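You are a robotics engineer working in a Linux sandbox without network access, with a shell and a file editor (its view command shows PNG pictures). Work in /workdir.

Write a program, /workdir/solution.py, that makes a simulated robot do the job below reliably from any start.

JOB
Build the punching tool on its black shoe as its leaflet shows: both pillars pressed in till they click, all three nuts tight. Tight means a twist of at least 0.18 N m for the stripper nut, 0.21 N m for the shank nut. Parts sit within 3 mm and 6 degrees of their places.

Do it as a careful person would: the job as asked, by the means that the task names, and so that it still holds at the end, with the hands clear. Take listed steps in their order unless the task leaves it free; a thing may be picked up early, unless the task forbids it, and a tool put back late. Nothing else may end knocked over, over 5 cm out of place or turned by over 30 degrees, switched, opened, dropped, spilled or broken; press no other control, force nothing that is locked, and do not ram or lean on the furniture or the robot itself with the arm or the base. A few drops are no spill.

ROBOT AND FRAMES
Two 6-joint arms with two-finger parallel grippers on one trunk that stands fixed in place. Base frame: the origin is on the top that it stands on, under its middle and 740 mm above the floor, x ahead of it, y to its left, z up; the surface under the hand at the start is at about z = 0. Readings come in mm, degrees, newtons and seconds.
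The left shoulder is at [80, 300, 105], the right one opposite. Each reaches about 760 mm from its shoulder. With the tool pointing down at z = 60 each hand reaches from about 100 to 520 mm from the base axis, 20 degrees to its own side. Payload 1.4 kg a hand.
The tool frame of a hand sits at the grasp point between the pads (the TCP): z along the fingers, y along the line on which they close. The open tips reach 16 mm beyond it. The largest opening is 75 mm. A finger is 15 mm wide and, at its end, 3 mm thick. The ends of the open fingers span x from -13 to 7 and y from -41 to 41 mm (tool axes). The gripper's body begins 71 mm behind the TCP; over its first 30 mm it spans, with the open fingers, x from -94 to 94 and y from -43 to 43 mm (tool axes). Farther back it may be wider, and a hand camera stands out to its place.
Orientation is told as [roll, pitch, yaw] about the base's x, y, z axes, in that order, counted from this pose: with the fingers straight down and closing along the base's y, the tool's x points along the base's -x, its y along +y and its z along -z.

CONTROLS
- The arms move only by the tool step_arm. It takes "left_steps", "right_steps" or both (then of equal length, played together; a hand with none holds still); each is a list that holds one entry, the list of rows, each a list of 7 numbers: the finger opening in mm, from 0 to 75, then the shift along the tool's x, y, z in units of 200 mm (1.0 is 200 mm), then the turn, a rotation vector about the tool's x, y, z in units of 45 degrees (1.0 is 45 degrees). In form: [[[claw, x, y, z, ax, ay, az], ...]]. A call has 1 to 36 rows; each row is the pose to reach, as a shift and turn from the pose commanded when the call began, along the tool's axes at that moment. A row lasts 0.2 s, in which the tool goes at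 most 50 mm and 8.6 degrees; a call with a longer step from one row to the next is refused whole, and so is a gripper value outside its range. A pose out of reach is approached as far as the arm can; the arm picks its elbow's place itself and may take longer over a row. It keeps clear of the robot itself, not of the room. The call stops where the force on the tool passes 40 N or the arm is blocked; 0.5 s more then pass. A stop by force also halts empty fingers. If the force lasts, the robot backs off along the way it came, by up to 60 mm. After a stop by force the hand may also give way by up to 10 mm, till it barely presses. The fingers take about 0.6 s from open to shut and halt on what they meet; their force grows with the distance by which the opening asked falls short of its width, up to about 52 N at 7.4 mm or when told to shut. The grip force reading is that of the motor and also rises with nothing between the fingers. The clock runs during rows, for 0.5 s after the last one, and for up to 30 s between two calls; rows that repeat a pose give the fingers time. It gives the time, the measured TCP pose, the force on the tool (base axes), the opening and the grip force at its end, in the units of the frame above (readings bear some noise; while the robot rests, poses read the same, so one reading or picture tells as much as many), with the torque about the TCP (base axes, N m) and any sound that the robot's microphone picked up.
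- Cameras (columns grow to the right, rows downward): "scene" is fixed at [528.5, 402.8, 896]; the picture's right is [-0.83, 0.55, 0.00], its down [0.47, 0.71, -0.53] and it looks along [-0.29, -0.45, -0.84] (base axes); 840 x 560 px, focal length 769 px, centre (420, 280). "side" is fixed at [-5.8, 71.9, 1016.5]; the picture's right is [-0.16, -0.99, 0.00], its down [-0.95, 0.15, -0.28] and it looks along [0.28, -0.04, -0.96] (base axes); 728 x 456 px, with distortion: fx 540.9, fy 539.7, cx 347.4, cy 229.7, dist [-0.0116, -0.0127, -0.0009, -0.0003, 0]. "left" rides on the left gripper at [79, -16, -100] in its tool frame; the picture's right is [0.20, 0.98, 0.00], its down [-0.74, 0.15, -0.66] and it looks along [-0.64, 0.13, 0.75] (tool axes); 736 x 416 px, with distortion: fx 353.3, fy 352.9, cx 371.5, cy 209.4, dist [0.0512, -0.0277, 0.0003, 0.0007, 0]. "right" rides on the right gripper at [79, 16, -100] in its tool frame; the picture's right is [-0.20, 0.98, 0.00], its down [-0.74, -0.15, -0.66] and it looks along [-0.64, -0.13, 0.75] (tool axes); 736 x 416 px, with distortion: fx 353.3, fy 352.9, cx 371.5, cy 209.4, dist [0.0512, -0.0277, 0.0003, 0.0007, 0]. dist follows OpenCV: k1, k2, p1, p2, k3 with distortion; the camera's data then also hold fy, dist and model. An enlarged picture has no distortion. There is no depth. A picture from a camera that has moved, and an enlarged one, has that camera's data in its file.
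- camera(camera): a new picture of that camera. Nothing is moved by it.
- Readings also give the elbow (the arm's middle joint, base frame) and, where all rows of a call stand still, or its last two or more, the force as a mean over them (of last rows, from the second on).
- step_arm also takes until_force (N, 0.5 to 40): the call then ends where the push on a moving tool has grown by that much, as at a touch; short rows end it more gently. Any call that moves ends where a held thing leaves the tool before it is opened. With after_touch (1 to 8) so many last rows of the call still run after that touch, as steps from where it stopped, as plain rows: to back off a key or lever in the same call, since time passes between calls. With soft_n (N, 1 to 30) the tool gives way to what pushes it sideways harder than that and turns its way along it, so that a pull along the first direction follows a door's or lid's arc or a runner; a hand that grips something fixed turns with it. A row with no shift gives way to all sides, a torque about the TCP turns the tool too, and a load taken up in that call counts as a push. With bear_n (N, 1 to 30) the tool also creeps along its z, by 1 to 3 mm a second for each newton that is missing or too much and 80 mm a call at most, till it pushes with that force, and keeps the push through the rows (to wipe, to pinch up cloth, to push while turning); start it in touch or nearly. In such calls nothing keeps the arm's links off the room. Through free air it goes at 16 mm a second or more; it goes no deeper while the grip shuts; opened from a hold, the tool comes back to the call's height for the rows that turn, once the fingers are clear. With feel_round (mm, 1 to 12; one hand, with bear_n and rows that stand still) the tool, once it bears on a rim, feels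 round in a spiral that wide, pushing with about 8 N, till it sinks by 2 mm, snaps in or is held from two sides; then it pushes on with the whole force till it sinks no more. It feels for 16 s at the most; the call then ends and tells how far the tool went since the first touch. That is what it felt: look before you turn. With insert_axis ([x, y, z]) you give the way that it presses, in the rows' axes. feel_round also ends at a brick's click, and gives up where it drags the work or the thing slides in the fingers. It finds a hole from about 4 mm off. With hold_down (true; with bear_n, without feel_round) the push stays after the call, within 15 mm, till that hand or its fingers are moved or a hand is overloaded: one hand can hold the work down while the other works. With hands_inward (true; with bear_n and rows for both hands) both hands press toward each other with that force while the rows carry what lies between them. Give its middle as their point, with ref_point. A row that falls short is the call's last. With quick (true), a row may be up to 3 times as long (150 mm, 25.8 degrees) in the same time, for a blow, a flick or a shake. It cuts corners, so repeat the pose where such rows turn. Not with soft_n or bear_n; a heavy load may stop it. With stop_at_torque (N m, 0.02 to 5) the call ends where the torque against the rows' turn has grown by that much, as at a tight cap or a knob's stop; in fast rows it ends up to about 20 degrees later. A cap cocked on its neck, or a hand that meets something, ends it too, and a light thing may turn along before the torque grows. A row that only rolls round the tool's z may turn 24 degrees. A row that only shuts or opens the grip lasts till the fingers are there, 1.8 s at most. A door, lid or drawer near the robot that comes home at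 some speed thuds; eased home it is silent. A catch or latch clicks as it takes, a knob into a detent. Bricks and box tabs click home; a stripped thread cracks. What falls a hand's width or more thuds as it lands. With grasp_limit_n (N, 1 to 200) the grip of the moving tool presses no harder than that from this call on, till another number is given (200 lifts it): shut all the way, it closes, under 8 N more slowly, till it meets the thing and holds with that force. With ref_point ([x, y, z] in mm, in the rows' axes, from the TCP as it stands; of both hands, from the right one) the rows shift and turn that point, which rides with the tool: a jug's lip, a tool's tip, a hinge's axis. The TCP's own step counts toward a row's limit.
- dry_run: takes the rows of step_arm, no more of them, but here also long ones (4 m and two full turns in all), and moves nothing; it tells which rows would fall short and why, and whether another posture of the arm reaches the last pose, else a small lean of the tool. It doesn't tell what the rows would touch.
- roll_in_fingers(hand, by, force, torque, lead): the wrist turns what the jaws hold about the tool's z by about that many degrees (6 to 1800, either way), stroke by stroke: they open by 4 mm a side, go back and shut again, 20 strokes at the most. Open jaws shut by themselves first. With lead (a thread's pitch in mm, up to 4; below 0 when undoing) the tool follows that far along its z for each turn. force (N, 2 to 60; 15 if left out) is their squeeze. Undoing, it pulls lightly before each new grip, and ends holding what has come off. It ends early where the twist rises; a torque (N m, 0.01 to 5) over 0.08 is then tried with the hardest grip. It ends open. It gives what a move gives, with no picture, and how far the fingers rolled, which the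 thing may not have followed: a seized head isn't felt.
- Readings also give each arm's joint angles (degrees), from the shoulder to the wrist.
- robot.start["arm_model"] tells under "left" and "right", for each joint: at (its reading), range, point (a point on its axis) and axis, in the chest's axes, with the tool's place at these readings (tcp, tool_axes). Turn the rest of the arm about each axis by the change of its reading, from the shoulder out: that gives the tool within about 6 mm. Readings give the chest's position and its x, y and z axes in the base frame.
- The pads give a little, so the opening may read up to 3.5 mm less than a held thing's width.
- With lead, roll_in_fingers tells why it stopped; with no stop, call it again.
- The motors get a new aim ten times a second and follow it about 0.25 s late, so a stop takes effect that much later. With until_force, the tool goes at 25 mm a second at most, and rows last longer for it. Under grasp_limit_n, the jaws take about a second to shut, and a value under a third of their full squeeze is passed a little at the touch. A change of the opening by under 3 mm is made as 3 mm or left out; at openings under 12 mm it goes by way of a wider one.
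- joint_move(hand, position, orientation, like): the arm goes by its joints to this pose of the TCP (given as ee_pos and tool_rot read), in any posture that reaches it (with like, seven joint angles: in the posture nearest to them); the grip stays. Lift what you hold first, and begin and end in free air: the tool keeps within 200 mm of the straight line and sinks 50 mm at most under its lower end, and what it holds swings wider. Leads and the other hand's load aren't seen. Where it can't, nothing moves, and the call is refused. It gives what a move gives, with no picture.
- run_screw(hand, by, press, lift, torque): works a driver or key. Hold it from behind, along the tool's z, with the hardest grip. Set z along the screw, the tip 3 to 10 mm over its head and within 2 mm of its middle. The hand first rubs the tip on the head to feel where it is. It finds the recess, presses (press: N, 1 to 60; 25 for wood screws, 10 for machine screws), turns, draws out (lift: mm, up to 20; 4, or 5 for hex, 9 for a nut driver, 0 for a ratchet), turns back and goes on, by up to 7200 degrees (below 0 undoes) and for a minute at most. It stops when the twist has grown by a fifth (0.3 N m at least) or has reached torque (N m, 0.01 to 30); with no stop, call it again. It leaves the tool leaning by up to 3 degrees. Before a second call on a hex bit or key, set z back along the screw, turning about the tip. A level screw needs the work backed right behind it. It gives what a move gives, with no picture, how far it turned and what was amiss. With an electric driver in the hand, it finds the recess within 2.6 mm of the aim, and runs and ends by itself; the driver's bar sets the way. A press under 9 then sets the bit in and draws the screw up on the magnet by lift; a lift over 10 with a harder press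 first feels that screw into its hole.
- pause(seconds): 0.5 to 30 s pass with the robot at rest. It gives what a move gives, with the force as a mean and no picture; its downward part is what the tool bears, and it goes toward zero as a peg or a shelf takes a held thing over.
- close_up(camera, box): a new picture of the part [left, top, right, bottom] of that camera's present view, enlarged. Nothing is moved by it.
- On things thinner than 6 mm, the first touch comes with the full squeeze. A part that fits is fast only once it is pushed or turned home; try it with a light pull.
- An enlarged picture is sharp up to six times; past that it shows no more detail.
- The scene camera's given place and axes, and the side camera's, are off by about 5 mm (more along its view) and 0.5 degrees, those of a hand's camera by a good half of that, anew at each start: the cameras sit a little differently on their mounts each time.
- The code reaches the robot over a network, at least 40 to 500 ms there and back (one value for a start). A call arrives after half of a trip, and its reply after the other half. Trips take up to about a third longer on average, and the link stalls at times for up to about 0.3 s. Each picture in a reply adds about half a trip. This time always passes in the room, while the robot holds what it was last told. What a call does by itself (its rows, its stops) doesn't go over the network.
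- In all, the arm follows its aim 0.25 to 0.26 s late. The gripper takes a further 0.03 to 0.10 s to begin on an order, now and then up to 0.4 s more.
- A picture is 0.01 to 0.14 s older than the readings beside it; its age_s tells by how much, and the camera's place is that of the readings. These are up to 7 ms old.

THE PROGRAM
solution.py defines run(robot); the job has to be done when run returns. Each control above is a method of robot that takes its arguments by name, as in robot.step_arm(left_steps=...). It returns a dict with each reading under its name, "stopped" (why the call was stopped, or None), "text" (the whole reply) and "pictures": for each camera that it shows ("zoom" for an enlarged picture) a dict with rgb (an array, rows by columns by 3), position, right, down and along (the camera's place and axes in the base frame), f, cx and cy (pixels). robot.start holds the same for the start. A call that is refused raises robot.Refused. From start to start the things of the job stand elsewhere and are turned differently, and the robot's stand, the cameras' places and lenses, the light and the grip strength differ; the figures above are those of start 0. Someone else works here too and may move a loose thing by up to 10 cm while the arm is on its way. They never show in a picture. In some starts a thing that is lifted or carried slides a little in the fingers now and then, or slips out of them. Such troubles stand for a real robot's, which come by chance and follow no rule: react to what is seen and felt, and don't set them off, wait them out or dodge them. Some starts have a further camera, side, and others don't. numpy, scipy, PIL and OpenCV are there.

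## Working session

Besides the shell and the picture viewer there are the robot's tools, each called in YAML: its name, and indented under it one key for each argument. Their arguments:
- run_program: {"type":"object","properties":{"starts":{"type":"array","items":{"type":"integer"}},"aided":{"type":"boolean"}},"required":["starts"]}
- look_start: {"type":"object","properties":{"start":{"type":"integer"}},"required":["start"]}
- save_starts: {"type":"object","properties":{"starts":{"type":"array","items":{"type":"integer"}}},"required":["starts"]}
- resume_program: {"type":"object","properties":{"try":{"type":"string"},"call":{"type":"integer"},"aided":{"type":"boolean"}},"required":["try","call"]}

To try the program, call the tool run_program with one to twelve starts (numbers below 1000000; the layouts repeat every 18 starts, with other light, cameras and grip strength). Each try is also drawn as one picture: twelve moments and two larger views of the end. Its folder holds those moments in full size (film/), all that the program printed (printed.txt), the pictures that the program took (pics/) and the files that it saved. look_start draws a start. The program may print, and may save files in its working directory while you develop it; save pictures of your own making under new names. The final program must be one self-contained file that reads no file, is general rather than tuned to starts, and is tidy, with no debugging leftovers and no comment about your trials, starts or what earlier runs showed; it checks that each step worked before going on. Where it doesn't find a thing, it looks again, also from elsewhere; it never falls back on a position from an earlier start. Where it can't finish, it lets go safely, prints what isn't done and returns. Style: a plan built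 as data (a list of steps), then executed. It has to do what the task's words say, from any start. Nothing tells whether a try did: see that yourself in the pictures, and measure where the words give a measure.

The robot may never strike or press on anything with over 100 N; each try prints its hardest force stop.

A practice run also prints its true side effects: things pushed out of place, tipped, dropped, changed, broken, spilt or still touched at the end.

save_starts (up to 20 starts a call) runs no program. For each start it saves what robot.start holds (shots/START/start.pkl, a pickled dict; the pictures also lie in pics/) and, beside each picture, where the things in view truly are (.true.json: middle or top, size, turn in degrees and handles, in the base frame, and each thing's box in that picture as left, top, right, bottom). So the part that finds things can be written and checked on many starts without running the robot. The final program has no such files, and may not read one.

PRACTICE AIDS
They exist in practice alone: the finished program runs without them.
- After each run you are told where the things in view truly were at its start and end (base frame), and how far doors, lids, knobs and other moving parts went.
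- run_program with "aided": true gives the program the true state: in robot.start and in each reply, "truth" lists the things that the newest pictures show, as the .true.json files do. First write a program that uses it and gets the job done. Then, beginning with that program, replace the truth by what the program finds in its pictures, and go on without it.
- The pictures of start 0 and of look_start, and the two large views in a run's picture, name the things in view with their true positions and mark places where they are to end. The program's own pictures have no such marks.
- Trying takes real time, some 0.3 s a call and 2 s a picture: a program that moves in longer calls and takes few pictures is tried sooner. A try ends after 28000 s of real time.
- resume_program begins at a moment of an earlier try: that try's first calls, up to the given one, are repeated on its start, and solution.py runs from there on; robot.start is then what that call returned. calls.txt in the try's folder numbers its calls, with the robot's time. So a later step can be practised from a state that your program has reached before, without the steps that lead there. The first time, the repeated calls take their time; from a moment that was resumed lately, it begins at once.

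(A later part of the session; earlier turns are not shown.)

run_program:
  starts: [145,146,147,148,149,150,151,152,153]

```text
start 145: the program ran to its end; ended at 1313 s after 742 calls; force stops 0; side effects: none; picture: runs/063_start145/film.png
truly, at the start (base frame, mm): die shoe middle [295.0, -7.0, 28.0], turned -164.0 degrees; die spring middle [159.0, 119.0, 22.0], turned 37.0 degrees; die spring middle [143.0, 15.0, 22.0], turned 134.0 degrees; round die middle [382.0, 171.0, 11.0], turned 156.0 degrees; stripper bar middle [-10.0, -200.0, 5.0], turned 168.0 degrees; punch plate middle [262.0, -430.0, 13.0], turned -9.0 degrees; round punch middle [300.0, 145.0, 37.0], turned -90.0 degrees; guide pillar middle [343.0, 178.0, 11.0], turned 162.0 degrees; stripper nut middle [334.0, -258.0, 7.0], turned 46.0 degrees; guide pillar middle [136.0, -80.0, 11.0], turned -148.0 degrees; stripper nut middle [185.0, -158.0, 7.0], turned 145.0 degrees; shank nut middle [289.0, -159.0, 15.0], turned -136.0 degrees; round stone middle [284.0, 322.0, 10.0], turned -90.0 degrees; hexagon stone middle [286.0, 378.0, 9.0], turned -76.0 degrees; small round stone middle [232.0, 350.0, 9.0], turned -90.0 degrees; hexagon stone middle [178.0, 320.0, 9.0], turned -50.0 degrees
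truly, at the end (base frame, mm): die shoe middle [295.0, -7.0, 28.0], turned -164.0 degrees; die spring middle [242.0, -23.0, 46.0], turned 35.0 degrees; die spring middle [348.0, 8.0, 46.0], turned 166.0 degrees; round die middle [295.0, -8.0, 21.0], turned 22.0 degrees; stripper bar middle [295.0, -7.0, 39.0], turned 17.0 degrees; punch plate middle [295.0, -7.0, 81.0], turned 16.0 degrees; round punch middle [295.0, -8.0, 72.0], turned -135.0 degrees; guide pillar middle [242.0, -23.0, 55.0], turned 130.0 degrees; stripper nut middle [304.0, -36.0, 51.0], turned 57.0 degrees; guide pillar middle [348.0, 8.0, 55.0], turned -75.0 degrees; stripper nut middle [287.0, 21.0, 51.0], turned 89.0 degrees; shank nut middle [295.0, -7.0, 107.0], turned 170.0 degrees; small round stone middle [232.0, 350.0, 9.0], turned -90.0 degrees; square stone middle [180.0, 380.0, 9.0], turned -70.0 degrees; hexagon stone middle [178.0, 320.0, 9.0], turned -50.0 degrees; hexagon stone middle [286.0, 378.0, 9.0], turned -76.0 degrees
stand the first pillar in its bore: the right arm was stopped on its way (stopped in row 3 (right hand): the arm was blocked (forearm on something outside); the commanded pose is now the measured one)
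The punching tool is built.

start 146: the program ran to its end; ended at 1242 s after 787 calls; force stops 0; side effects: none; picture: runs/063_start146/film.png
truly, at the start (base frame, mm): die shoe middle [217.0, 88.0, 28.0], turned 106.0 degrees; die spring middle [347.0, -73.0, 22.0], turned -74.0 degrees; die spring middle [315.0, 206.0, 22.0], turned 25.0 degrees; round die middle [348.0, 50.0, 11.0], turned 76.0 degrees; stripper bar middle [440.0, -64.0, 5.0], turned 4.0 degrees; punch plate middle [373.0, -275.0, 13.0], turned 91.0 degrees; round punch middle [400.0, 145.0, 37.0], turned -90.0 degrees; guide pillar middle [325.0, -155.0, 11.0], turned -147.0 degrees; stripper nut middle [462.0, -291.0, 7.0], turned 10.0 degrees; guide pillar middle [426.0, 60.0, 11.0], turned -130.0 degrees; stripper nut middle [443.0, -178.0, 7.0], turned -179.0 degrees; shank nut middle [57.0, -143.0, 15.0], turned 28.0 degrees; round stone middle [384.0, 322.0, 10.0], turned -90.0 degrees; hexagon stone middle [386.0, 378.0, 9.0], turned -76.0 degrees; small round stone middle [332.0, 350.0, 9.0], turned -90.0 degrees; hexagon stone middle [278.0, 320.0, 9.0], turned -50.0 degrees
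truly, at the end (base frame, mm): die shoe middle [217.0, 88.0, 28.0], turned 106.0 degrees; die spring middle [201.0, 141.0, 46.0], turned -73.0 degrees; die spring middle [232.0, 35.0, 46.0], turned -3.0 degrees; round die middle [217.0, 88.0, 21.0], turned 31.0 degrees; stripper bar middle [217.0, 87.0, 39.0], turned -74.0 degrees; punch plate middle [217.0, 88.0, 81.0], turned 106.0 degrees; round punch middle [217.0, 88.0, 72.0], turned -141.0 degrees; guide pillar middle [233.0, 35.0, 55.0], turned -60.0 degrees; stripper nut middle [246.0, 96.0, 51.0], turned -8.0 degrees; guide pillar middle [202.0, 140.0, 55.0], turned 75.0 degrees; stripper nut middle [188.0, 79.0, 51.0], turned -157.0 degrees; shank nut middle [217.0, 88.0, 107.0], turned 140.0 degrees; hexagon stone middle [275.0, 322.0, 9.0], turned -49.0 degrees; small round stone middle [332.0, 350.0, 9.0], turned -90.0 degrees; round stone middle [384.0, 322.0, 10.0], turned -90.0 degrees; hexagon stone middle [386.0, 378.0, 9.0], turned -76.0 degrees
put on the second stripper nut: the stripper nut has slipped out of the fingers
slip the second spring over its pillar: the spring has slipped out of the fingers
The punching tool is built.

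start 147: the program ran to its end; ended at 1189 s after 787 calls; force stops 0; side effects: none; picture: runs/063_start147/film.png
truly, at the start (base frame, mm): die shoe middle [340.0, -41.0, 28.0], turned -169.0 degrees; die spring middle [172.0, 180.0, 22.0], turned -67.0 degrees; die spring middle [298.0, 172.0, 22.0], turned -22.0 degrees; round die middle [100.0, -64.0, 11.0], turned -31.0 degrees; stripper bar middle [143.0, -235.0, 5.0], turned 84.0 degrees; punch plate middle [170.0, -396.0, 13.0], turned -88.0 degrees; round punch middle [350.0, 95.0, 37.0], turned -90.0 degrees; guide pillar middle [360.0, 185.0, 11.0], turned 159.0 degrees; stripper nut middle [130.0, -123.0, 7.0], turned -70.0 degrees; guide pillar middle [153.0, -28.0, 11.0], turned -5.0 degrees; stripper nut middle [211.0, -89.0, 7.0], turned 55.0 degrees; shank nut middle [322.0, -143.0, 15.0], turned 3.0 degrees; round stone middle [334.0, 272.0, 10.0], turned -90.0 degrees; hexagon stone middle [336.0, 328.0, 9.0], turned -76.0 degrees; small round stone middle [282.0, 300.0, 9.0], turned -90.0 degrees; square stone middle [230.0, 330.0, 9.0], turned -70.0 degrees
truly, at the end (base frame, mm): die shoe middle [340.0, -40.0, 28.0], turned -169.0 degrees; die spring middle [394.0, -30.0, 46.0], turned -40.0 degrees; die spring middle [285.0, -51.0, 46.0], turned -41.0 degrees; round die middle [339.0, -41.0, 21.0], turned 25.0 degrees; stripper bar middle [340.0, -40.0, 39.0], turned 11.0 degrees; punch plate middle [340.0, -40.0, 81.0], turned 11.0 degrees; round punch middle [340.0, -40.0, 72.0], turned -102.0 degrees; guide pillar middle [286.0, -51.0, 55.0], turned -166.0 degrees; stripper nut middle [334.0, -11.0, 51.0], turned -55.0 degrees; guide pillar middle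 [393.0, -30.0, 55.0], turned -76.0 degrees; stripper nut middle [345.0, -70.0, 51.0], turned 11.0 degrees; shank nut middle [340.0, -40.0, 107.0], turned -102.0 degrees; square stone middle [230.0, 330.0, 9.0], turned -70.0 degrees; hexagon stone middle [228.0, 270.0, 9.0], turned -50.0 degrees; small round stone middle [282.0, 300.0, 9.0], turned -90.0 degrees; hexagon stone middle [336.0, 328.0, 9.0], turned -76.0 degrees
stand the first pillar in its bore: the left hand has no room to hold the pillar
drop the punch through the plate: the punch has slipped out of the fingers
The punching tool is built.

start 148: the program ran to its end; ended at 893 s after 643 calls; force stops 0; side effects: none; picture: runs/063_start148/film.png
truly, at the start (base frame, mm): die shoe middle [324.0, -172.0, 28.0], turned -89.0 degrees; die spring middle [473.0, 90.0, 22.0], turned -54.0 degrees; die spring middle [215.0, -190.0, 22.0], turned -120.0 degrees; round die middle [341.0, 153.0, 11.0], turned 73.0 degrees; stripper bar middle [270.0, -318.0, 5.0], turned 172.0 degrees; punch plate middle [176.0, -421.0, 13.0], turned -69.0 degrees; round punch middle [400.0, 45.0, 37.0], turned -90.0 degrees; guide pillar middle [431.0, -28.0, 11.0], turned -144.0 degrees; stripper nut middle [417.0, -160.0, 7.0], turned -113.0 degrees; guide pillar middle [249.0, 60.0, 11.0], turned -86.0 degrees; stripper nut middle [425.0, -227.0, 7.0], turned 93.0 degrees; shank nut middle [378.0, -431.0, 15.0], turned 151.0 degrees; hexagon stone middle [386.0, 278.0, 9.0], turned -76.0 degrees; round stone middle [384.0, 222.0, 10.0], turned -90.0 degrees; small round stone middle [332.0, 250.0, 9.0], turned -90.0 degrees; square stone middle [280.0, 280.0, 9.0], turned -70.0 degrees
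truly, at the end (base frame, mm): die shoe middle [324.0, -172.0, 28.0], turned -89.0 degrees; die spring middle [325.0, -227.0, 46.0], turned -78.0 degrees; die spring middle [323.0, -117.0, 46.0], turned -104.0 degrees; round die middle [324.0, -172.0, 21.0], turned 164.0 degrees; stripper bar middle [324.0, -172.0, 39.0], turned 91.0 degrees; punch plate middle [324.0, -172.0, 81.0], turned -89.0 degrees; round punch middle [324.0, -172.0, 72.0], turned -119.0 degrees; guide pillar middle [323.0, -117.0, 55.0], turned 152.0 degrees; stripper nut middle [354.0, -172.0, 51.0], turned -147.0 degrees; guide pillar middle [325.0, -227.0, 55.0], turned -102.0 degrees; stripper nut middle [294.0, -173.0, 51.0], turned 72.0 degrees; shank nut middle [378.0, -431.0, 15.0], turned 151.0 degrees; square stone middle [280.0, 280.0, 9.0], turned -70.0 degrees; hexagon stone middle [278.0, 220.0, 9.0], turned -50.0 degrees; small round stone middle [332.0, 250.0, 9.0], turned -90.0 degrees; punching tool leaflet middle [588.0, -196.0, 133.0], turned -82.0 degrees
lay the stripper bar on the studs: the stripper bar has slipped out of the fingers
drop the punch through the plate: the right arm cannot reach along its way
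drop the punch through the plate: the right hand has no room to hold the punch
drop the punch through the plate: the right hand has no room to hold the punch
drop the punch through the plate: the right hand has no room to hold the punch
drop the punch through the plate: the right hand has no room to hold the punch
drop the punch through the plate: the right hand has no room to hold the punch
drop the punch through the plate: the right hand has no room to hold the punch
drop the punch through the plate: the right hand has no room to hold the punch
Not done: drop the punch through the plate; put on the shank nut; tighten the shank nut; take the hands clear

start 149: the program ran to its end; ended at 1183 s after 723 calls; force stops 0; side effects: none; picture: runs/063_start149/film.png
truly, at the start (base frame, mm): die shoe middle [282.0, 30.0, 28.0], turned 175.0 degrees; die spring middle [206.0, 138.0, 22.0], turned 8.0 degrees; die spring middle [199.0, 229.0, 22.0], turned 56.0 degrees; round die middle [469.0, -41.0, 11.0], turned 43.0 degrees; stripper bar middle [453.0, -257.0, 5.0], turned 179.0 degrees; punch plate middle [339.0, -158.0, 13.0], turned -38.0 degrees; round punch middle [400.0, 245.0, 37.0], turned -90.0 degrees; guide pillar middle [325.0, 192.0, 11.0], turned -105.0 degrees; stripper nut middle [399.0, -4.0, 7.0], turned -80.0 degrees; guide pillar middle [427.0, 48.0, 11.0], turned 177.0 degrees; stripper nut middle [460.0, 16.0, 7.0], turned 5.0 degrees; shank nut middle [91.0, -140.0, 15.0], turned -3.0 degrees; round stone middle [384.0, 422.0, 10.0], turned -90.0 degrees; small round stone middle [332.0, 450.0, 9.0], turned -90.0 degrees; hexagon stone middle [278.0, 420.0, 9.0], turned -50.0 degrees; hexagon stone middle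 [386.0, 478.0, 9.0], turned -76.0 degrees
truly, at the end (base frame, mm): die shoe middle [282.0, 30.0, 28.0], turned 175.0 degrees; die spring middle [337.0, 25.0, 46.0], turned -134.0 degrees; die spring middle [226.0, 34.0, 46.0], turned -173.0 degrees; round die middle [282.0, 30.0, 21.0], turned 67.0 degrees; stripper bar middle [282.0, 29.0, 39.0], turned 175.0 degrees; punch plate middle [282.0, 30.0, 81.0], turned -6.0 degrees; round punch middle [282.0, 30.0, 72.0], turned -144.0 degrees; guide pillar middle [227.0, 35.0, 55.0], turned -149.0 degrees; stripper nut middle [279.0, 0.0, 51.0], turned -95.0 degrees; guide pillar middle [337.0, 25.0, 55.0], turned -64.0 degrees; stripper nut middle [284.0, 60.0, 51.0], turned 11.0 degrees; shank nut middle [282.0, 30.0, 107.0], turned -93.0 degrees; hexagon stone middle [278.0, 420.0, 9.0], turned -50.0 degrees; small round stone middle [332.0, 450.0, 9.0], turned -90.0 degrees; round stone middle [384.0, 422.0, 10.0], turned -90.0 degrees; hexagon stone middle [386.0, 478.0, 9.0], turned -76.0 degrees
The punching tool is built.

start 150: the program ran to its end; ended at 1216 s after 750 calls; force stops 0; side effects: none; picture: runs/063_start150/film.png
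truly, at the start (base frame, mm): die shoe middle [273.0, -194.0, 28.0], turned -89.0 degrees; die spring middle [307.0, 8.0, 22.0], turned -6.0 degrees; die spring middle [118.0, -154.0, 22.0], turned -71.0 degrees; round die middle [204.0, -64.0, 11.0], turned -74.0 degrees; stripper bar middle [402.0, -411.0, 5.0], turned -124.0 degrees; punch plate middle [179.0, -359.0, 13.0], turned -85.0 degrees; round punch middle [350.0, 45.0, 37.0], turned -90.0 degrees; guide pillar middle [404.0, -130.0, 11.0], turned -18.0 degrees; stripper nut middle [309.0, -392.0, 7.0], turned 7.0 degrees; guide pillar middle [396.0, 93.0, 11.0], turned 87.0 degrees; stripper nut middle [251.0, -58.0, 7.0], turned 171.0 degrees; shank nut middle [249.0, -425.0, 15.0], turned 25.0 degrees; hexagon stone middle [336.0, 278.0, 9.0], turned -76.0 degrees; round stone middle [334.0, 222.0, 10.0], turned -90.0 degrees; small round stone middle [282.0, 250.0, 9.0], turned -90.0 degrees; necklace leaflet middle [559.0, 440.0, 133.0], turned -90.0 degrees
truly, at the end (base frame, mm): die shoe middle [272.0, -194.0, 28.0], turned -89.0 degrees; die spring middle [274.0, -249.0, 46.0], turned 70.0 degrees; die spring middle [272.0, -139.0, 46.0], turned -32.0 degrees; round die middle [273.0, -194.0, 21.0], turned 138.0 degrees; stripper bar middle [272.0, -194.0, 39.0], turned -89.0 degrees; punch plate middle [272.0, -194.0, 81.0], turned -89.0 degrees; round punch middle [272.0, -194.0, 72.0], turned -121.0 degrees; guide pillar middle [273.0, -249.0, 55.0], turned -120.0 degrees; stripper nut middle [302.0, -193.0, 51.0], turned 57.0 degrees; guide pillar middle [271.0, -139.0, 55.0], turned -180.0 degrees; stripper nut middle [242.0, -194.0, 51.0], turned 133.0 degrees; shank nut middle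 [272.0, -194.0, 107.0], turned 140.0 degrees; square stone middle [230.0, 280.0, 9.0], turned -70.0 degrees; small round stone middle [282.0, 250.0, 9.0], turned -90.0 degrees; hexagon stone middle [228.0, 220.0, 9.0], turned -50.0 degrees; hexagon stone middle [336.0, 278.0, 9.0], turned -76.0 degrees
The punching tool is built.

start 151: the program ran to its end; ended at 1592 s after 1001 calls; force stops 1, the hardest at 40 N; side effects: none; picture: runs/063_start151/film.png
truly, at the start (base frame, mm): die shoe middle [179.0, 35.0, 28.0], turned -5.0 degrees; die spring middle [332.0, 62.0, 22.0], turned -141.0 degrees; die spring middle [277.0, 264.0, 22.0], turned -126.0 degrees; round die middle [293.0, -22.0, 11.0], turned -81.0 degrees; stripper bar middle [323.0, -381.0, 5.0], turned 121.0 degrees; punch plate middle [309.0, -208.0, 13.0], turned 100.0 degrees; round punch middle [400.0, 145.0, 37.0], turned -90.0 degrees; guide pillar middle [436.0, 153.0, 11.0], turned -92.0 degrees; stripper nut middle [417.0, -103.0, 7.0], turned -108.0 degrees; guide pillar middle [336.0, 249.0, 11.0], turned 8.0 degrees; stripper nut middle [135.0, -197.0, 7.0], turned -138.0 degrees; shank nut middle [89.0, -134.0, 15.0], turned 129.0 degrees; round stone middle [384.0, 322.0, 10.0], turned -90.0 degrees; hexagon stone middle [386.0, 378.0, 9.0], turned -76.0 degrees; small round stone middle [332.0, 350.0, 9.0], turned -90.0 degrees; hexagon stone middle [278.0, 320.0, 9.0], turned -50.0 degrees
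truly, at the end (base frame, mm): die shoe middle [179.0, 35.0, 28.0], turned -5.0 degrees; die spring middle [124.0, 39.0, 46.0], turned -130.0 degrees; die spring middle [234.0, 30.0, 46.0], turned 33.0 degrees; round die middle [179.0, 35.0, 21.0], turned -25.0 degrees; stripper bar middle [179.0, 35.0, 39.0], turned 175.0 degrees; punch plate middle [179.0, 35.0, 81.0], turned -5.0 degrees; round punch middle [170.0, -56.0, 6.0], turned -24.0 degrees; guide pillar middle [124.0, 40.0, 55.0], turned -104.0 degrees; stripper nut middle [177.0, 5.0, 51.0], turned -110.0 degrees; guide pillar middle [234.0, 31.0, 55.0], turned -46.0 degrees; stripper nut middle [181.0, 65.0, 51.0], turned -153.0 degrees; shank nut middle [179.0, 35.0, 107.0], turned -135.0 degrees; hexagon stone middle [278.0, 320.0, 9.0], turned -50.0 degrees; square stone middle [280.0, 380.0, 9.0], turned -70.0 degrees; small round stone middle [332.0, 350.0, 9.0], turned -90.0 degrees; round stone middle [384.0, 322.0, 10.0], turned -90.0 degrees
put on the first stripper nut: the stripper nut has slipped out of the fingers
put on the second stripper nut: the fingers missed the stripper nut
put on the second stripper nut: the fingers missed the stripper nut
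stand the second pillar in its bore: the fingers missed the pillar
stand the second pillar in its bore: the fingers missed the pillar
stand the second pillar in its bore: the pillar has slipped out of the fingers
put on the shank nut: the shank nut has slipped out of the fingers
The punching tool is built.

start 152: the program ran to its end; ended at 1032 s after 691 calls; force stops 0; side effects: none; picture: runs/063_start152/film.png
truly, at the start (base frame, mm): die shoe middle [179.0, -61.0, 28.0], turned 167.0 degrees; die spring middle [93.0, 140.0, 22.0], turned 170.0 degrees; die spring middle [347.0, 89.0, 22.0], turned 7.0 degrees; round die middle [385.0, 13.0, 11.0], turned 112.0 degrees; stripper bar middle [308.0, -41.0, 5.0], turned 179.0 degrees; punch plate middle [268.0, -247.0, 13.0], turned -49.0 degrees; round punch middle [400.0, 145.0, 37.0], turned -90.0 degrees; guide pillar middle [388.0, -51.0, 11.0], turned -138.0 degrees; stripper nut middle [149.0, -333.0, 7.0], turned 104.0 degrees; guide pillar middle [278.0, 136.0, 11.0], turned 92.0 degrees; stripper nut middle [461.0, -247.0, 7.0], turned 16.0 degrees; shank nut middle [492.0, -318.0, 15.0], turned 19.0 degrees; round stone middle [384.0, 322.0, 10.0], turned -90.0 degrees; hexagon stone middle [386.0, 378.0, 9.0], turned -76.0 degrees; small round stone middle [332.0, 350.0, 9.0], turned -90.0 degrees; hexagon stone middle [278.0, 320.0, 9.0], turned -50.0 degrees
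truly, at the end (base frame, mm): die shoe middle [179.0, -61.0, 28.0], turned 167.0 degrees; die spring middle [125.0, -47.0, 46.0], turned -145.0 degrees; die spring middle [232.0, -73.0, 46.0], turned 129.0 degrees; round die middle [179.0, -60.0, 21.0], turned 159.0 degrees; stripper bar middle [179.0, -61.0, 39.0], turned 166.0 degrees; punch plate middle [179.0, -61.0, 81.0], turned -14.0 degrees; round punch middle [178.0, -61.0, 72.0], turned -144.0 degrees; guide pillar middle [125.0, -48.0, 55.0], turned 76.0 degrees; stripper nut middle [172.0, -90.0, 51.0], turned 68.0 degrees; guide pillar middle [232.0, -73.0, 55.0], turned 47.0 degrees; stripper nut middle [186.0, -31.0, 51.0], turned 53.0 degrees; shank nut middle [179.0, -61.0, 107.0], turned -94.0 degrees; square stone middle [280.0, 380.0, 9.0], turned -70.0 degrees; hexagon stone middle [278.0, 320.0, 9.0], turned -50.0 degrees; small round stone middle [332.0, 350.0, 9.0], turned -90.0 degrees; round stone middle [384.0, 322.0, 10.0], turned -90.0 degrees
The punching tool is built.

start 153: the program ran to its end; ended at 1154 s after 710 calls; force stops 0; side effects: none; picture: runs/063_start153/film.png
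truly, at the start (base frame, mm): die shoe middle [200.0, -8.0, 28.0], turned 87.0 degrees; die spring middle [347.0, -41.0, 22.0], turned 172.0 degrees; die spring middle [437.0, 158.0, 22.0], turned 15.0 degrees; round die middle [449.0, 264.0, 11.0], turned 133.0 degrees; stripper bar middle [338.0, -186.0, 5.0], turned 154.0 degrees; punch plate middle [190.0, -195.0, 13.0], turned 20.0 degrees; round punch middle [350.0, 145.0, 37.0], turned -90.0 degrees; guide pillar middle [169.0, 151.0, 11.0], turned -138.0 degrees; stripper nut middle [290.0, -77.0, 7.0], turned -13.0 degrees; guide pillar middle [358.0, 260.0, 11.0], turned 34.0 degrees; stripper nut middle [220.0, -284.0, 7.0], turned 62.0 degrees; shank nut middle [262.0, -439.0, 15.0], turned -95.0 degrees; round stone middle [334.0, 322.0, 10.0], turned -90.0 degrees; hexagon stone middle [336.0, 378.0, 9.0], turned -76.0 degrees; small round stone middle [282.0, 350.0, 9.0], turned -90.0 degrees; hexagon stone middle [228.0, 320.0, 9.0], turned -50.0 degrees
truly, at the end (base frame, mm): die shoe middle [200.0, -8.0, 28.0], turned 87.0 degrees; die spring middle [197.0, -62.0, 46.0], turned 173.0 degrees; die spring middle [202.0, 47.0, 46.0], turned -18.0 degrees; round die middle [200.0, -8.0, 21.0], turned 26.0 degrees; stripper bar middle [201.0, -8.0, 39.0], turned -93.0 degrees; punch plate middle [200.0, -8.0, 81.0], turned 86.0 degrees; round punch middle [200.0, -8.0, 72.0], turned -110.0 degrees; guide pillar middle [203.0, 47.0, 55.0], turned 75.0 degrees; stripper nut middle [230.0, -10.0, 51.0], turned -26.0 degrees; guide pillar middle [197.0, -63.0, 55.0], turned -72.0 degrees; stripper nut middle [170.0, -6.0, 51.0], turned 92.0 degrees; shank nut middle [200.0, -8.0, 107.0], turned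 -72.0 degrees; square stone middle [230.0, 380.0, 9.0], turned -70.0 degrees; hexagon stone middle [228.0, 320.0, 9.0], turned -50.0 degrees; small round stone middle [282.0, 350.0, 9.0], turned -90.0 degrees; round stone middle [334.0, 322.0, 10.0], turned -90.0 degrees
stand the first pillar in its bore: the right hand has no room to hold the pillar
The punching tool is built.
```

```bash
cd /workdir && ls runs/063_start151 && ls runs/063_start151/pics | wc -l && tail -330 runs/063_start151/calls.txt | cut -c1-160 | head -150
```

```text
calls.txt
film
film.png
pics
printed.txt
solution.py
376
672 1086.9 s step_arm
673 1087.0 s close_up
674 1101.5 s dry_run
675 1107.5 s step_arm
676 1107.7 s close_up
677 1108.5 s close_up
678 1108.9 s dry_run
679 1110.8 s step_arm
680 1111.8 s step_arm
681 1112.0 s dry_run
682 1113.2 s step_arm
683 1113.4 s close_up
684 1113.6 s dry_run
685 1116.3 s step_arm
686 1116.5 s close_up
687 1116.8 s dry_run
688 1116.9 s dry_run
689 1118.2 s step_arm
690 1120.0 s step_arm
691 1120.9 s joint_move
692 1121.9 s step_arm
693 1122.1 s dry_run
694 1124.0 s step_arm
695 1124.2 s close_up
696 1138.0 s dry_run
697 1142.2 s step_arm
698 1143.3 s step_arm
699 1143.4 s dry_run
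700 1147.3 s step_arm
701 1147.4 s close_up
702 1148.2 s dry_run
703 1150.0 s step_arm
704 1151.1 s step_arm
705 1151.2 s dry_run
706 1152.6 s step_arm
707 1152.7 s close_up
708 1153.1 s dry_run
709 1159.5 s step_arm
710 1159.7 s dry_run
711 1159.8 s close_up
712 1160.6 s dry_run
713 1161.7 s step_arm
714 1161.8 s close_up
715 1162.6 s dry_run
716 1163.6 s step_arm
717 1165.3 s step_arm
718 1167.5 s step_arm
719 1168.4 s joint_move
720 1169.5 s step_arm
721 1169.6 s dry_run
722 1171.2 s step_arm
723 1171.4 s close_up
724 1172.4 s dry_run
725 1176.8 s step_arm
726 1178.0 s step_arm
727 1178.2 s dry_run
728 1181.2 s step_arm
729 1181.4 s close_up
730 1182.1 s dry_run
731 1182.3 s dry_run
732 1183.5 s step_arm
733 1184.6 s step_arm
734 1185.6 s step_arm
735 1186.7 s step_arm
736 1187.7 s step_arm
737 1188.8 s step_arm
738 1190.4 s step_arm
739 1191.3 s joint_move
740 1191.5 s dry_run
741 1192.9 s step_arm
742 1195.4 s step_arm
743 1195.5 s dry_run
744 1198.7 s step_arm
745 1198.9 s close_up
746 1199.9 s dry_run
747 1201.7 s step_arm
748 1203.5 s step_arm
749 1203.6 s dry_run
750 1204.9 s step_arm
751 1205.0 s close_up
752 1205.3 s dry_run
753 1211.6 s step_arm
754 1211.7 s dry_run
755 1211.9 s close_up
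756 1212.9 s dry_run
757 1214.1 s step_arm
758 1214.3 s close_up
759 1215.3 s dry_run
760 1216.2 s step_arm
761 1217.7 s step_arm
762 1225.5 s step_arm
763 1226.4 s joint_move
764 1227.4 s step_arm
765 1227.6 s dry_run
766 1229.4 s step_arm
767 1229.6 s close_up
768 1231.5 s dry_run
769 1235.0 s step_arm
770 1236.0 s step_arm
771 1236.2 s dry_run
772 1239.6 s step_arm
773 1239.7 s close_up
774 1240.8 s dry_run
775 1242.6 s step_arm
776 1244.2 s step_arm
777 1244.3 s dry_run
778 1245.6 s step_arm
779 1245.7 s close_up
780 1246.0 s dry_run
781 1248.5 s step_arm
782 1248.6 s dry_run
783 1248.8 s close_up
784 1249.7 s dry_run
785 1250.7 s step_arm
786 1250.8 s close_up
787 1251.7 s dry_run
788 1252.7 s step_arm
789 1254.1 s step_arm
790 1255.1 s joint_move
791 1262.4 s step_arm
792 1269.6 s step_arm
793 1270.5 s joint_move
794 1271.5 s step_arm
795 1271.7 s dry_run
796 1273.5 s step_arm
797 1273.7 s close_up
798 1276.1 s step_arm
799 1276.4 s dry_run
800 1279.2 s step_arm
801 1279.3 s close_up
802 1280.0 s dry_run
803 1281.8 s step_arm
804 1283.6 s step_arm
805 1283.8 s dry_run
806 1285.0 s step_arm
807 1285.2 s close_up
808 1285.5 s dry_run
809 1293.3 s step_arm
810 1294.6 s step_arm
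811 1294.9 s dry_run
812 1295.0 s dry_run
813 1296.7 s step_arm
814 1296.8 s close_up
815 1297.9 s dry_run
816 1300.0 s step_arm
817 1300.1 s close_up
818 1300.7 s dry_run
819 1301.6 s step_arm
820 1301.8 s dry_run
821 1303.0 s step_arm
```

```bash
cd /workdir && cat src/g_cell.py
```

```text
# ---------------------------------------------------------------- the work place: moving and looking

# The share of its edges that a picture has to bear out: for a known thing, a new one, and one in another's place.
SEEN, SURE, PLAIN = .42, .54, .78
ZONE = (-50, 560, -530, 330)  # where parts may lie: from x, to x, from y, to y
POSE_NOISE = np.diag([.3, .3, .3, 8e-6, 8e-6, 8e-6])  # the covariance of a hand's pose that no calibration explains
PARKED = {'left': np.array([20, -45, 115, 70, 0, 0]) * DEG, 'right': np.array([-20, -45, 115, 70, 0, 0]) * DEG}


def about(point, step):
    """A step of six numbers along the base's axes, turning about a point."""
    return shift(*point) @ nudge(step) @ shift(*-point)


def backed_off(tool, rise):
    """Where the hand waits before it goes in to a grasp: above it, and back along its fingers."""
    return shift(z=.4 * rise) @ tool @ shift(z=-.6 * rise)


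def on_table(stance, x, y, yaw):
    return shift(x, y) @ turn('z', yaw) @ stance


def levelled(thing):
    """The pose nearest to the thing's own in which it rests on the table."""
    if thing.propped:
        return thing.pose
    stance = min(thing.kind.stances, key=lambda stance: abs(stance[2, 2] - thing.pose[2, 2]))
    heading = thing.pose[:3, 0 if abs(stance[2, 2]) > .9 else 2]
    pose = on_table(stance, 0, 0, np.arctan2(heading[1], heading[0]))
    return shift(*(thing.middle - Thing(thing.kind, pose).middle)[:2]) @ pose


def ways_to_rest(thing, sway):
    """Poses on the table that a thing may truly be in: turned by up to sway or reversed; if squat, any way round."""
    kind, pose = thing.kind, levelled(Thing(thing.kind, thing.pose))
    middle = Thing(kind, pose).middle
    if kind.round and kind.size[2] < 50:
        return [on_table(stance, *middle[:2], yaw * DEG)
                for stance in kind.stances for yaw in range(0, 360, 10 if stance is kind.lying else 360)]
    poses = [pose]
    if kind.round and thing.on_its_side or kind.overturns:
        poses.append(pose @ about(kind.middle, [0, 0, 0, np.pi, 0, 0]))
    steps = int(sway * kind.size.max() / 5) * (thing.on_its_side or not kind.round)
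    return [about(middle, [0, 0, 0, 0, 0, yaw]) @ levelled(Thing(kind, pose))
            for yaw in np.linspace(-sway, sway, 2 * steps + 1) * (steps > 0) for pose in poses]


@functools.cache
def skin(kind):
    """Points all over a part's surface, in its own frame."""
    marks = np.linspace(kind.middle - kind.size / 2, kind.middle + kind.size / 2, 11)
    points = np.stack(np.meshgrid(*marks.T), -1).reshape(-1, 3)[::2]
    return points[abs(kind.shape.distance(points)) < 1]


class Relief:
    """The heights of the low things on the table, on which a part may come to rest."""

    def __init__(self, things):
        self.chart = np.zeros((ZONE[3] // 2 - ZONE[2] // 2, ZONE[1] // 2 - ZONE[0] // 2), np.float32)
        for thing in things:
            low, high = thing.corners.min(0), thing.corners.max(0)
            if high[2] < 135:
                points = np.mgrid[low[0]:high[0]:2, low[1]:high[1]:2, high[2]:low[2]:-1].reshape(3, -1).T
                points = points[gaps(points, 0., [thing]) < .5]
                np.maximum.at(self.chart, self.cells(points), points[:, 2])

    def cells(self, points):
        return cells_of(points[..., :2] - ZONE[::2], 2, self.chart)

    def rough_lift(self, kind, places):
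        """About how far a part is lifted that has its middle at these places and rests on something; else 0."""
        near = cv2.dilate(self.chart, np.ones((int(kind.size.max() / 2),) * 2)).clip(0, SHOE_TOP / 2)
        return np.maximum(self.chart, near)[self.cells(places)]

    def drape(self, kind, pose, slides):
        """Moves a part from a pose on the table by each of the slides, and lays it on whatever is there.

        Yields each pose in which it then leans, with its slides, which now also go upward.
        """
        middle, lies = Thing(kind, pose).middle, abs(pose[2, 2]) < .9
        points = carry(pose, skin(kind))
        points = points[points[:, 2] < middle[2]]
        needs = self.chart[self.cells(points + slides[:, None])] - points[:, 2].astype(np.float32)
        slides, needs = slides[needs.max(1) > 3], needs[needs.max(1) > 3]
        along = unit(pose[:3, 2 * lies] * [1, 1, 0])
        ranges = [[way * step * k for k in range(-int(.65 / step), int(.65 / step) + 1)]
                  for way in (along, np.cross(UP, along))[:2 - lies] for step in [8 / np.ptp(points @ way)]]
        slopes = np.array([sum(pair) for pair in itertools.product(*ranges)])
        lifts = (needs[:, None] - (slopes @ (points - middle).T).astype(np.float32)).max(2)
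        best = np.argmin(lifts + norm(slopes, axis=1), 1)
        for k in np.unique(best):
            yield (shift(*middle) @ swing(UP, UP - slopes[k]) @ shift(*-middle) @ pose,
                   slides[best == k] + lifts[best == k, k, None] * UP)


def open_table(view, things, height=2.):
    """A chart, in cells of 5 pixels, of where the view is free of the robot and these things down to this height."""
    rows, columns = np.mgrid[2:view.size[1]:5, 2:view.size[0]:5]
    rays = np.c_[(np.c_[columns.ravel(), rows.ravel()] - view.centre) / view.f, np.ones(rows.size)]
    points = rays * ((height - view.pose[2, 3]) / np.minimum(rays @ view.pose[2, :3], -.2))[:, None]
    screens = [(thing.kind.shape, inv(view.pose) @ thing.pose, 2.) for thing in things]
    return np.pad(view.shows(points, screens, 0).reshape(rows.shape), 1)


def patch_miss(view, thing, free):
    """By what share a thing's outline and the patch of its colour under it differ, where the view is free."""
    def filled(cells):
        chart = np.zeros(free.shape, np.uint8)
        return (cv2.fillConvexPoly(chart, cv2.convexHull(cells.astype(np.int32)), 1) if len(cells) else chart) > 0

    ahead = view.outline(thing.kind.shape, inv(view.pose) @ thing.pose, whole=True)[1]
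    inside = filled(np.c_[cells_of(view.project(ahead), 5, free)[::-1]])
    coloured = free & (np.pad(view.has_colour(thing.kind.colour, 1)[3:-1:5, 3:-1:5], 1) > 0)
    patches = cv2.connectedComponents(cv2.dilate(coloured.astype(np.uint8), None))[1]
    patch = filled(np.argwhere(coloured & np.isin(patches, patches[inside & coloured]))[:, ::-1])
    return (free & (inside ^ patch)).sum() / (inside | patch).sum()


def off_colour(view, pixels, colour):
    """Whether the view within this outline belies a black or steel part, by being coloured or, for steel, dark."""
    tints = view.tints()[cells_of(.7 * pixels + .3 * pixels.mean(0), 1, view.image)]
    coloured = np.mean(norm(tints[:, 1:], axis=1) > norm(WOOD) / 2)
    if colour is STEEL:
        return coloured > .85 or np.median(tints[:, 0]) < BLACK[0] / 2
    return colour is BLACK and coloured > .3


def boss_on_top(view, pose, screens):
    """How well the view shows a boss on a plate that seems to lie upside down at this pose."""
    flipped = inv(view.pose) @ pose @ shift(z=16) @ turn('x', np.pi)
    sighting = Sighting(view, boss_shape(), screens, lambda x: flipped @ shift(*x))
    fit([sighting], np.zeros(3), [2, 2, 2], 4)
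    return sighting.support if sighting.count > 15 else .5


class Cell:
    """The robot and what is known of the things round it."""

    def __init__(self, robot):
        self.robot, self.rng = robot, np.random.default_rng(0)
        self.arms = [Arm(robot, name) for name in SHOULDERS]
        self.cameras = [FixedCamera(robot, name) for name in ('side', 'scene') if name in robot.start['pictures']]
        self.anchor = None  # the shoe's place, as a mean over many views
        self.things = [Thing(POLE, np.eye(4))] + [Thing(FOOT, shift(*at[:2])) for at in SHOULDERS.values()]
        self.shoe_in_doubt = False
        self.seats = []  # the seats on the shoe that are now to be filled
        self.tried = []  # arm and tilt of each grasp since a part was last seated; they are not repeated for ever
        self.last_seen = None  # where the part that has gone missing was
        self.fences = {SIDE_FENCE: shift(y=-490), BACKDROP: shift(x=400), UNSEEN: np.eye(4)}  # the arms keep out

    def all_of(self, kind):
        return [thing for thing in self.things if thing.kind is kind]

    def fitted(self, kind=None):
        return [thing for thing in self.things if thing.seat is not None and kind in (None, thing.kind)]

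    def loose(self):
        return [thing for thing in self.things if thing.kind.grips and thing.seat is None]

    def all_but(self, thing):
        fences = [Thing(kind, pose) for kind, pose in self.fences.items()]
        return [other for other in self.things if other is not thing] + fences

    def lose(self, thing):
        """Forgets a part that is not where it was thought to be, so that it is looked for."""
        self.things.remove(thing)
        self.last_seen = thing.middle

    @property
    def shoe(self):
        return self.all_of(SHOE)[0]

    @property
    def clicked(self):
        """Whether something has snapped in since a part was last picked up."""
        return any('snap' in arm.heard for arm in self.arms)

    def other(self, arm):
        return self.arms[arm is self.arms[0]]

    def move_thing(self, thing, pose):
        """Sets a thing's pose; what is fitted on the shoe goes along with it."""
        thing.pose = pose
        for part in self.fitted() if thing.kind is SHOE else ():
            part.pose = pose @ part.seat

    # ------------------------------------------------------------ moving

    def room(self, arm, opening):
        """Gives a function that tells for joint angles how far the arm is from everything, its ends too."""
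        things = self.all_but(arm.held)
        load = arm.held and (arm.held.kind, arm.hold)
        other = self.other(arm)
        far, far_radii = body_balls(other, other.joints, 75)
        far, far_radii = far[far_radii > 12], far_radii[far_radii > 12]

        def room(q):
            centres, radii = body_balls(arm, q, opening, load=load)
            gap = np.minimum(gaps(centres, radii, things), centres[..., 2] - radii).min(-1)
            big = radii > 8
            apart = norm(centres[..., big, None, :] - far, axis=-1) - radii[big, None] - far_radii
            return np.min([gap, apart.min((-1, -2)) - 15, 3 * arm.spare(q) / DEG], 0)
        return room

    def travel(self, arm, goal, opening=None):
        """Takes the arm through free air to these joint angles."""
        opening = arm.opening if opening is None else opening
        room = self.room(arm, arm.width if arm.held else max(opening, arm.width))
        for _ in range(8):
            if not arm.spare(goal) > 0:
                break
            with contextlib.suppress(Barred):
                return arm.follow(find_way(arm, goal, room, self.rng), 30. if arm.held else 42., opening)
        raise Barred(f'the {arm.name} arm cannot get to where it is needed')

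    def retreat(self, arm):
        """Draws the hand straight out from between things."""
        for _ in range(5):
            if self.room(arm, arm.width)(arm.joints[None])[0] < 10 and arm.tool[2, 3] < 200:
                arm.draw_off(shift(z=20) @ arm.tool if arm.held else backed_off(arm.tool, 25), 10)

    def park(self, arm):
        if abs(arm.joints - PARKED[arm.name]).max() > 5 * DEG:
            arm.barred = arm.barred[norm(arm.barred - PARKED[arm.name], axis=1) > 8 * DEG]
            self.travel(arm, PARKED[arm.name])

    # ------------------------------------------------------------ looking

    def snap(self, camera, points=None, margin=0.):
        """A close-up of the points, or the whole view, from an arm's camera or from a fixed one."""
        box = [0, 0, *camera.lens.size.tolist()]
        if points is not None:
            box = camera.lens.box_round(carry(inv(camera.eye), points), margin)
        view = View(self.robot.close_up(camera=camera.name, box=box)['pictures']['zoom'])
        camera.locate(view)
        if points is None:
            camera.lens.greys.append(view.grey)
        else:
            view.grey = np.median(camera.lens.greys, 0)
        view.screens = [screen for arm in self.arms for screen in arm.screens(view.pose)]
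        return view

    def screens(self, view, thing):
        """The other things that may hide a part of this one."""
        eye, back = view.pose[:3, 3], inv(view.pose)
        way = unit(thing.middle - eye)
        return [(other.kind.shape, back @ other.pose, .5) for other in self.things if other is not thing
                and norm(np.cross(other.middle - eye, way)) < (norm(other.kind.size) + norm(thing.kind.size)) / 2]

    def match(self, views, thing, spread, search, pose=None):
        """Fits a thing (the shoe with all that is on it) to the views: its pose, covariance and support."""
        pose = thing.pose if pose is None else pose
        pivot, sightings = Thing(thing.kind, pose).middle, []
        group = [(thing, pose)] + [(part, pose @ part.seat) for part in self.fitted() if thing.kind is SHOE]
        for view, (part, at) in itertools.product(views, group):
            sightings.append(Sighting(view, part.kind.shape, self.screens(view, part),
                                      lambda x, at=at, back=inv(view.pose): back @ about(pivot, x) @ at))
        reaches = NARROW if max(search, spread[2]) < 7 else WIDE if search else (16., 12., 9., *WIDE)
        x, covariance = fit(sightings, np.zeros(6), spread, search, reaches)
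        support = sum(s.support * s.count for s in sightings) / max(sum(s.count for s in sightings), 30)
        if thing.kind.grips or thing.kind is RACK:  # the edge of something else must not pass for the whole
            support = min(support, sightings[0].even_support(.25 if thing.kind.grips else .1))
        return about(pivot, x) @ pose, covariance, support

    def likely_rests(self, view, thing, doubt):
        """A few rough poses for each way in which a thing may rest within doubt mm, each with whether it is propped."""
        kind, back, screens = thing.kind, inv(view.pose), self.screens(view, thing)
        steps = np.arange(-doubt, doubt + .1, 1.5)
        level = np.stack(np.meshgrid(steps, steps, 0.), -1).reshape(-1, 3)
        scale = max(2, round(1.3 * view.f / norm(thing.middle - view.pose[:3, 3])))
        relief = Relief(other for other in self.things if kind.grips and other is not thing
                        and gaps(thing.middle[None], doubt + kind.size.max() / 2, [other])[0] < 0)
        ways, starts = [], collections.defaultdict(list)
        for flat in ways_to_rest(thing, doubt / 50):
            ways.append((flat, level))
            if kind.size[2] < 50 or thing.on_its_side:
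                ways += relief.drape(kind, flat, level)
            for lean in (-.22, .22) if kind is PILLAR and thing.on_its_side else ():  # on a part not yet found
                ways.append((about(Thing(kind, flat).middle, np.r_[0, 0, 0, lean * np.cross(UP, flat[:3, 2])]) @ flat,
                             level + abs(lean) * kind.middle))
        if thing.propped and kind.round and kind.size[2] < 50:  # tipped into a hole or a corner
            ways += [(on_table(turn('y', tip * DEG) @ shift(*-kind.middle), *thing.middle[:2], yaw * DEG),
                      level + thing.middle[2] * UP)
                     for tip in (30, 55, 125, 150)[:2 + 2 * kind.overturns] for yaw in range(0, 360, 15)]
        for pose, slides in ways:
            centre = slides[np.argsort(slides[:, 2], kind='stable')[len(slides) // 2]]
            _, points, normals = view.outline(kind.shape, back @ shift(*centre) @ pose, screens)
            pixels = view.project(points[::2] + ((slides - centre) @ back[:3, :3].T)[:, None])
            scores = view.edge_score(pixels, normals[::2], scale).sum(1) / (len(points) + 40)
            starts[centre[2] > 0, int(2.2 * pose[2, 2])] += [
                (scores[k], shift(*slides[k]) @ pose, centre[2] > 0) for k in np.argsort(-scores)[:3]]
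        return [start[1:] for way in starts.values() for start in sorted(way, key=lambda start: -start[0])[:5]]

    def in_the_solid(self, part):
        """Whether a part would stick in the shoe or in what is fitted, other than on the way to its seat."""
        if any(norm((self.shoe.pose @ seat)[:2, 3] - part.middle[:2]) < 8 for seat in self.seats):
            return False
        return any((gaps(carry(one.pose, skin(one.kind)), 0., [other]) < -5.5).sum() > 2
                   for solid in [self.shoe, *self.fitted()] for one, other in ((part, solid), (solid, part)))

    def refine(self, view, thing, pose, propped, search=0.):
        """Fits a resting thing from a rough pose: its support, its pose and whether it is propped."""
        spread = [3, 3, 2.5, .07, .07, .05] if propped else [3, 3, .8, .012, .012, .05]
        pose, _, support = self.match([view], thing, spread, search, pose)
        fitted, screens = Thing(thing.kind, pose), self.screens(view, thing)
        shown, whole = (view.outline(thing.kind.shape, inv(view.pose) @ pose, screens, whole)[1] for whole in (0, 1))
        support *= min(1, len(shown) / len(whole) / .4)
        flat = Thing(thing.kind, levelled(fitted))
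        raised = fitted.middle[2] - flat.middle[2]
        if thing.kind.colour is YELLOW and support > SEEN - .08:  # a spring's coils have edges for almost any outline
            free = open_table(view, set(self.things) - {thing}, fitted.middle[2] if propped else 2.)
            support += .08 - patch_miss(view, fitted, free)
        if thing.kind.grips and support > SEEN - .08:
            support -= .2 * off_colour(view, view.project(shown), thing.kind.colour) + .3 * self.in_the_solid(fitted)
        if thing.kind.overturns and pose[2, 2] < -.5:
            support += .08 - (max(0, boss_on_top(view, pose, screens) - .25) if thing.kind is PLATE else 0)
        return support, pose, propped and (raised > 4 or angle_between(pose[:3, 2], flat.pose[:3, 2]) > .12)

    def settle(self, view, thing, doubt):
        """The best fit of a thing that is known within doubt mm; its known pose and the bare table are favoured."""
        fits = [(self.refine(view, thing, *rest), -.08 * rest[1]) for rest in self.likely_rests(view, thing, doubt)]
        fits += [(self.refine(view, thing, levelled(thing), thing.propped, search), thing.trust - .08 * thing.propped)
                 for search in (0, 6)]
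        return max(fits, key=lambda pair: pair[0][0] + pair[1])[0]

    def look_at(self, arm, thing, doubt, enough=SEEN):
        """Measures anew where a thing rests, which is known within doubt mm. Tells whether it is there."""
        support, pose, propped = self.settle(self.snap(arm, thing.corners, doubt + 4), thing, doubt)
        others = [other for other in self.things if other is not thing and other.seat is None
                  and other.kind not in (SHOE, RACK if thing.kind is PUNCH else PUNCH)
                  and (support < PLAIN or other.kind is thing.kind or not other.kind.grips)]
        fitted = Thing(thing.kind, pose)
        if norm(fitted.middle - thing.middle) > 8 or angle_between(pose[:3, 2], thing.pose[:3, 2]) > .15:
            enough = SURE
        there = support > enough + .06 * (propped and not thing.trust) and not fitted.overlaps(others)
        if there:
            thing.propped, thing.trust = propped, np.clip((support - SEEN) / 3, .01, .1)
            self.move_thing(thing, pose)
        return there

    def look_round(self, arm, thing, points):
        """Measures a part's neighbours that are near these points, from where the hand has just seen the part."""
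        for other in self.loose() + self.all_of(RACK):
            if other is not thing and gaps(points, 0., [other]).min() < 14:
                self.look_at(arm, other, 6, SURE)

    def find_shoe(self, view):
        """Measures the shoe as this hand sees it now; the arm's errors make that differ a little from its anchor."""
        self.move_thing(self.shoe, self.anchor)
        spread = [5, 5, 4, .02, .02, .02]
        rough = max((self.match([view], self.shoe, spread, search) for search in (6, 15)), key=lambda fit: fit[2])
        pose, covariance, support = self.match([view], self.shoe, np.divide(spread, 2), 0, rough[0])
        if support < SEEN:
            self.shoe_in_doubt = True
            raise Trouble('the shoe is not where it was')
        self.move_thing(self.shoe, pose)
        if np.trace(covariance[:3, :3]) < .2:
            self.anchor = self.anchor @ nudge(step_of(inv(self.anchor) @ pose) * [.3, .3, 0, 0, 0, .3])

    def follow_shoe(self, view):
        """Corrects the shoe's place after a short move of the hand, from the little that it may see of it now."""
        pose, _, support = self.match([view], self.shoe, [.7, .7, .1, .001, .001, .002], 3)
        if support > SEEN:
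            self.move_thing(self.shoe, pose)

    def check_seat(self, arm, thing, lead_in, looks):
        """Tells whether it is now sure that a part is on its seat, or stuck above it and so loose again.

        One view may be unclear or mistake the height, so looks collects each one's evidence, rise and line of sight.
        """
        view = self.snap(arm, np.vstack([self.shoe.corners, thing.corners]), 6)
        self.find_shoe(view)
        leans = [0] if thing.kind.round else np.array([0, -8, 8, -16, 16, -24, 24]) / thing.kind.size[0]
        starts = [thing.pose @ shift(z=rise) @ turn('y', lean)
                  for rise in range(0, lead_in + 6, 4) for lean in leans if abs(lean) * STUD_Y <= rise]
        fits = [self.match([view], thing, [.7, .7, 2, .015, .015, .015], 0, start) for start in starts]
        rises = np.array([pose[2, 3] - thing.pose[2, 3] for pose, _, _ in fits])
        rises[rises < 3.5] = 0
        best = np.argmax([support for _, _, support in fits] - .15 * (rises > 0))
        (pose, _, support), sight = fits[best], thing.middle - view.pose[:3, 3]
        alike = [evidence for evidence, rise, way in looks
                 if abs(rise - rises[best]) < 3.5 + rises[best] / 9 and angle_between(sight, way) > 20 * DEG]
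        looks.append((support - .35, rises[best], sight))
        sure = looks[-1][0] + sum(alike) > .27 and (bool(alike) or not rises[best])
        if sure and rises[best]:
            thing.pose, thing.seat, thing.propped = pose, None, True
        return sure

    def lookouts(self, arm, suits):
        """Joint angles, well clear of everything, at which the pose of the hand's camera suits."""
        q = self.rng.uniform(JOINT_LOW + 7 * DEG, JOINT_HIGH - 7 * DEG, (60000, 6)) * [.4, 1, 1, 1, .7, 1]
        q[:, 0] += -25 * DEG if arm.name == 'left' else 25 * DEG
        tools = forward(arm.base, q)
        keep = (tools[:, 2, 3] > 100) & (tools[:, 2, 2] < -.2) & (joint_room(q) > 6 * DEG)
        q = q[keep][suits(tools[keep] @ arm.mount)][:500]
        return q[self.room(arm, arm.width)(q) > 22] if len(q) else q

    def viewpoints(self, arm, point, near, far):
        """Joint angles at which the hand's camera has a point in plain view, from near to far mm away."""
        def suits(cameras):
            sight = point - cameras[:, :3, 3]
            ahead = np.einsum('nij,ni->nj', cameras[:, :3, :3], unit(sight))
            return ((near < norm(sight, axis=1)) & (norm(sight, axis=1) < far) & (unit(sight)[:, 2] < -.6)
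                    & (ahead[:, 2] > .85) & (abs(ahead[:, 1] + .27) < .12))
        return self.lookouts(arm, suits)

    # ------------------------------------------------------------ calibrating

    def calibrate_mount(self, arm):
        """Finds where the hand's camera truly sits, from the outlines of the fingers."""
        view = self.snap(arm)
        view.screens = []
        fingers = copy.copy(hand_shape(arm.width))
        fingers.hulls = []
        sighting = Sighting(view, fingers, (), lambda x: inv(arm.given_mount @ nudge(x)))
        x, _ = fit([sighting], np.zeros(6), [3, 3, 3, .005, .005, .005], search=9)
        arm.mount = arm.given_mount @ nudge(x)

    def calibrate(self, arm, records, count=7):
        """Looks at the shoe from several sides and works out the errors of the arm's readings."""
        choices = self.viewpoints(arm, self.shoe.middle, 190, 310)
        choices = choices[np.argsort(forward(arm.base, choices)[:, 2, 2])[:max(2 * count, len(choices) * 2 // 3)]]
        taken = [choices[np.argmin(norm(choices - arm.joints, axis=1))]]
        while len(taken) < count:
            taken.append(choices[np.argmax(norm((choices[:, None] - taken) * [2, 1, 1, 1.5, 1.5, .7], axis=2).min(1))])
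        known = len(records)
        while taken:
            try:
                self.travel(arm, taken.pop(int(np.argmin(abs(np.array(taken) - arm.joints).max(1)))))
            except NoWay:
                continue
            doubt = 40. if len(records) - known < 2 else 18.
            view = self.snap(arm, self.shoe.corners, doubt)
            pose, covariance, support = self.match([view], self.shoe, [doubt] * 3 + [.06] * 3, doubt)
            if support > .5:
                frame = inv(view.pose) @ shift(*Thing(SHOE, pose).middle)
                records.append((arm, arm.motors + arm.slack, inv(view.pose) @ pose, frame, covariance))
                self.solve_errors(records)
        if len(records) - known < count - 2:
            raise Trouble(f'the {arm.name} hand does not see the shoe')

    def solve_errors(self, records):
        """The errors of both arms and the shoe's place that explain the recorded sightings best."""
        def misses(x):
            shoe = on_table(SHOE.standing, *x[30:])
            out = [(x[:30] - np.tile(ERROR_USUAL, 2)) / np.tile(ERROR_SPREAD, 2), (x[30:] - start[30:]) / [15, 15, .1]]
            for arm, motors, seen, frame, covariance in records:
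                errors = x[:15] if arm is self.arms[0] else x[15:30]
                camera = forward(arm.base_for(errors), motors + arm.error(motors, errors)) @ arm.mount
                miss = step_of(inv(frame) @ inv(camera) @ shoe @ inv(seen) @ frame)
                out.append(np.linalg.solve(np.linalg.cholesky(covariance + POSE_NOISE), miss))
            return np.concatenate(out)

        pose = self.shoe.pose
        start = np.r_[self.arms[0].errors, self.arms[1].errors, pose[:2, 3], np.arctan2(pose[1, 0], pose[0, 0])]
        x = least_squares(misses, start, loss='soft_l1', f_scale=2., x_scale='jac', max_nfev=12).x
        self.arms[0].errors, self.arms[1].errors = x[:15], x[15:30]
        self.anchor = on_table(SHOE.standing, *x[30:])
        self.move_thing(self.shoe, self.anchor)
        for foot, arm in zip(self.all_of(FOOT), self.arms):
            foot.pose = shift(*arm.base[:2, 3])
```

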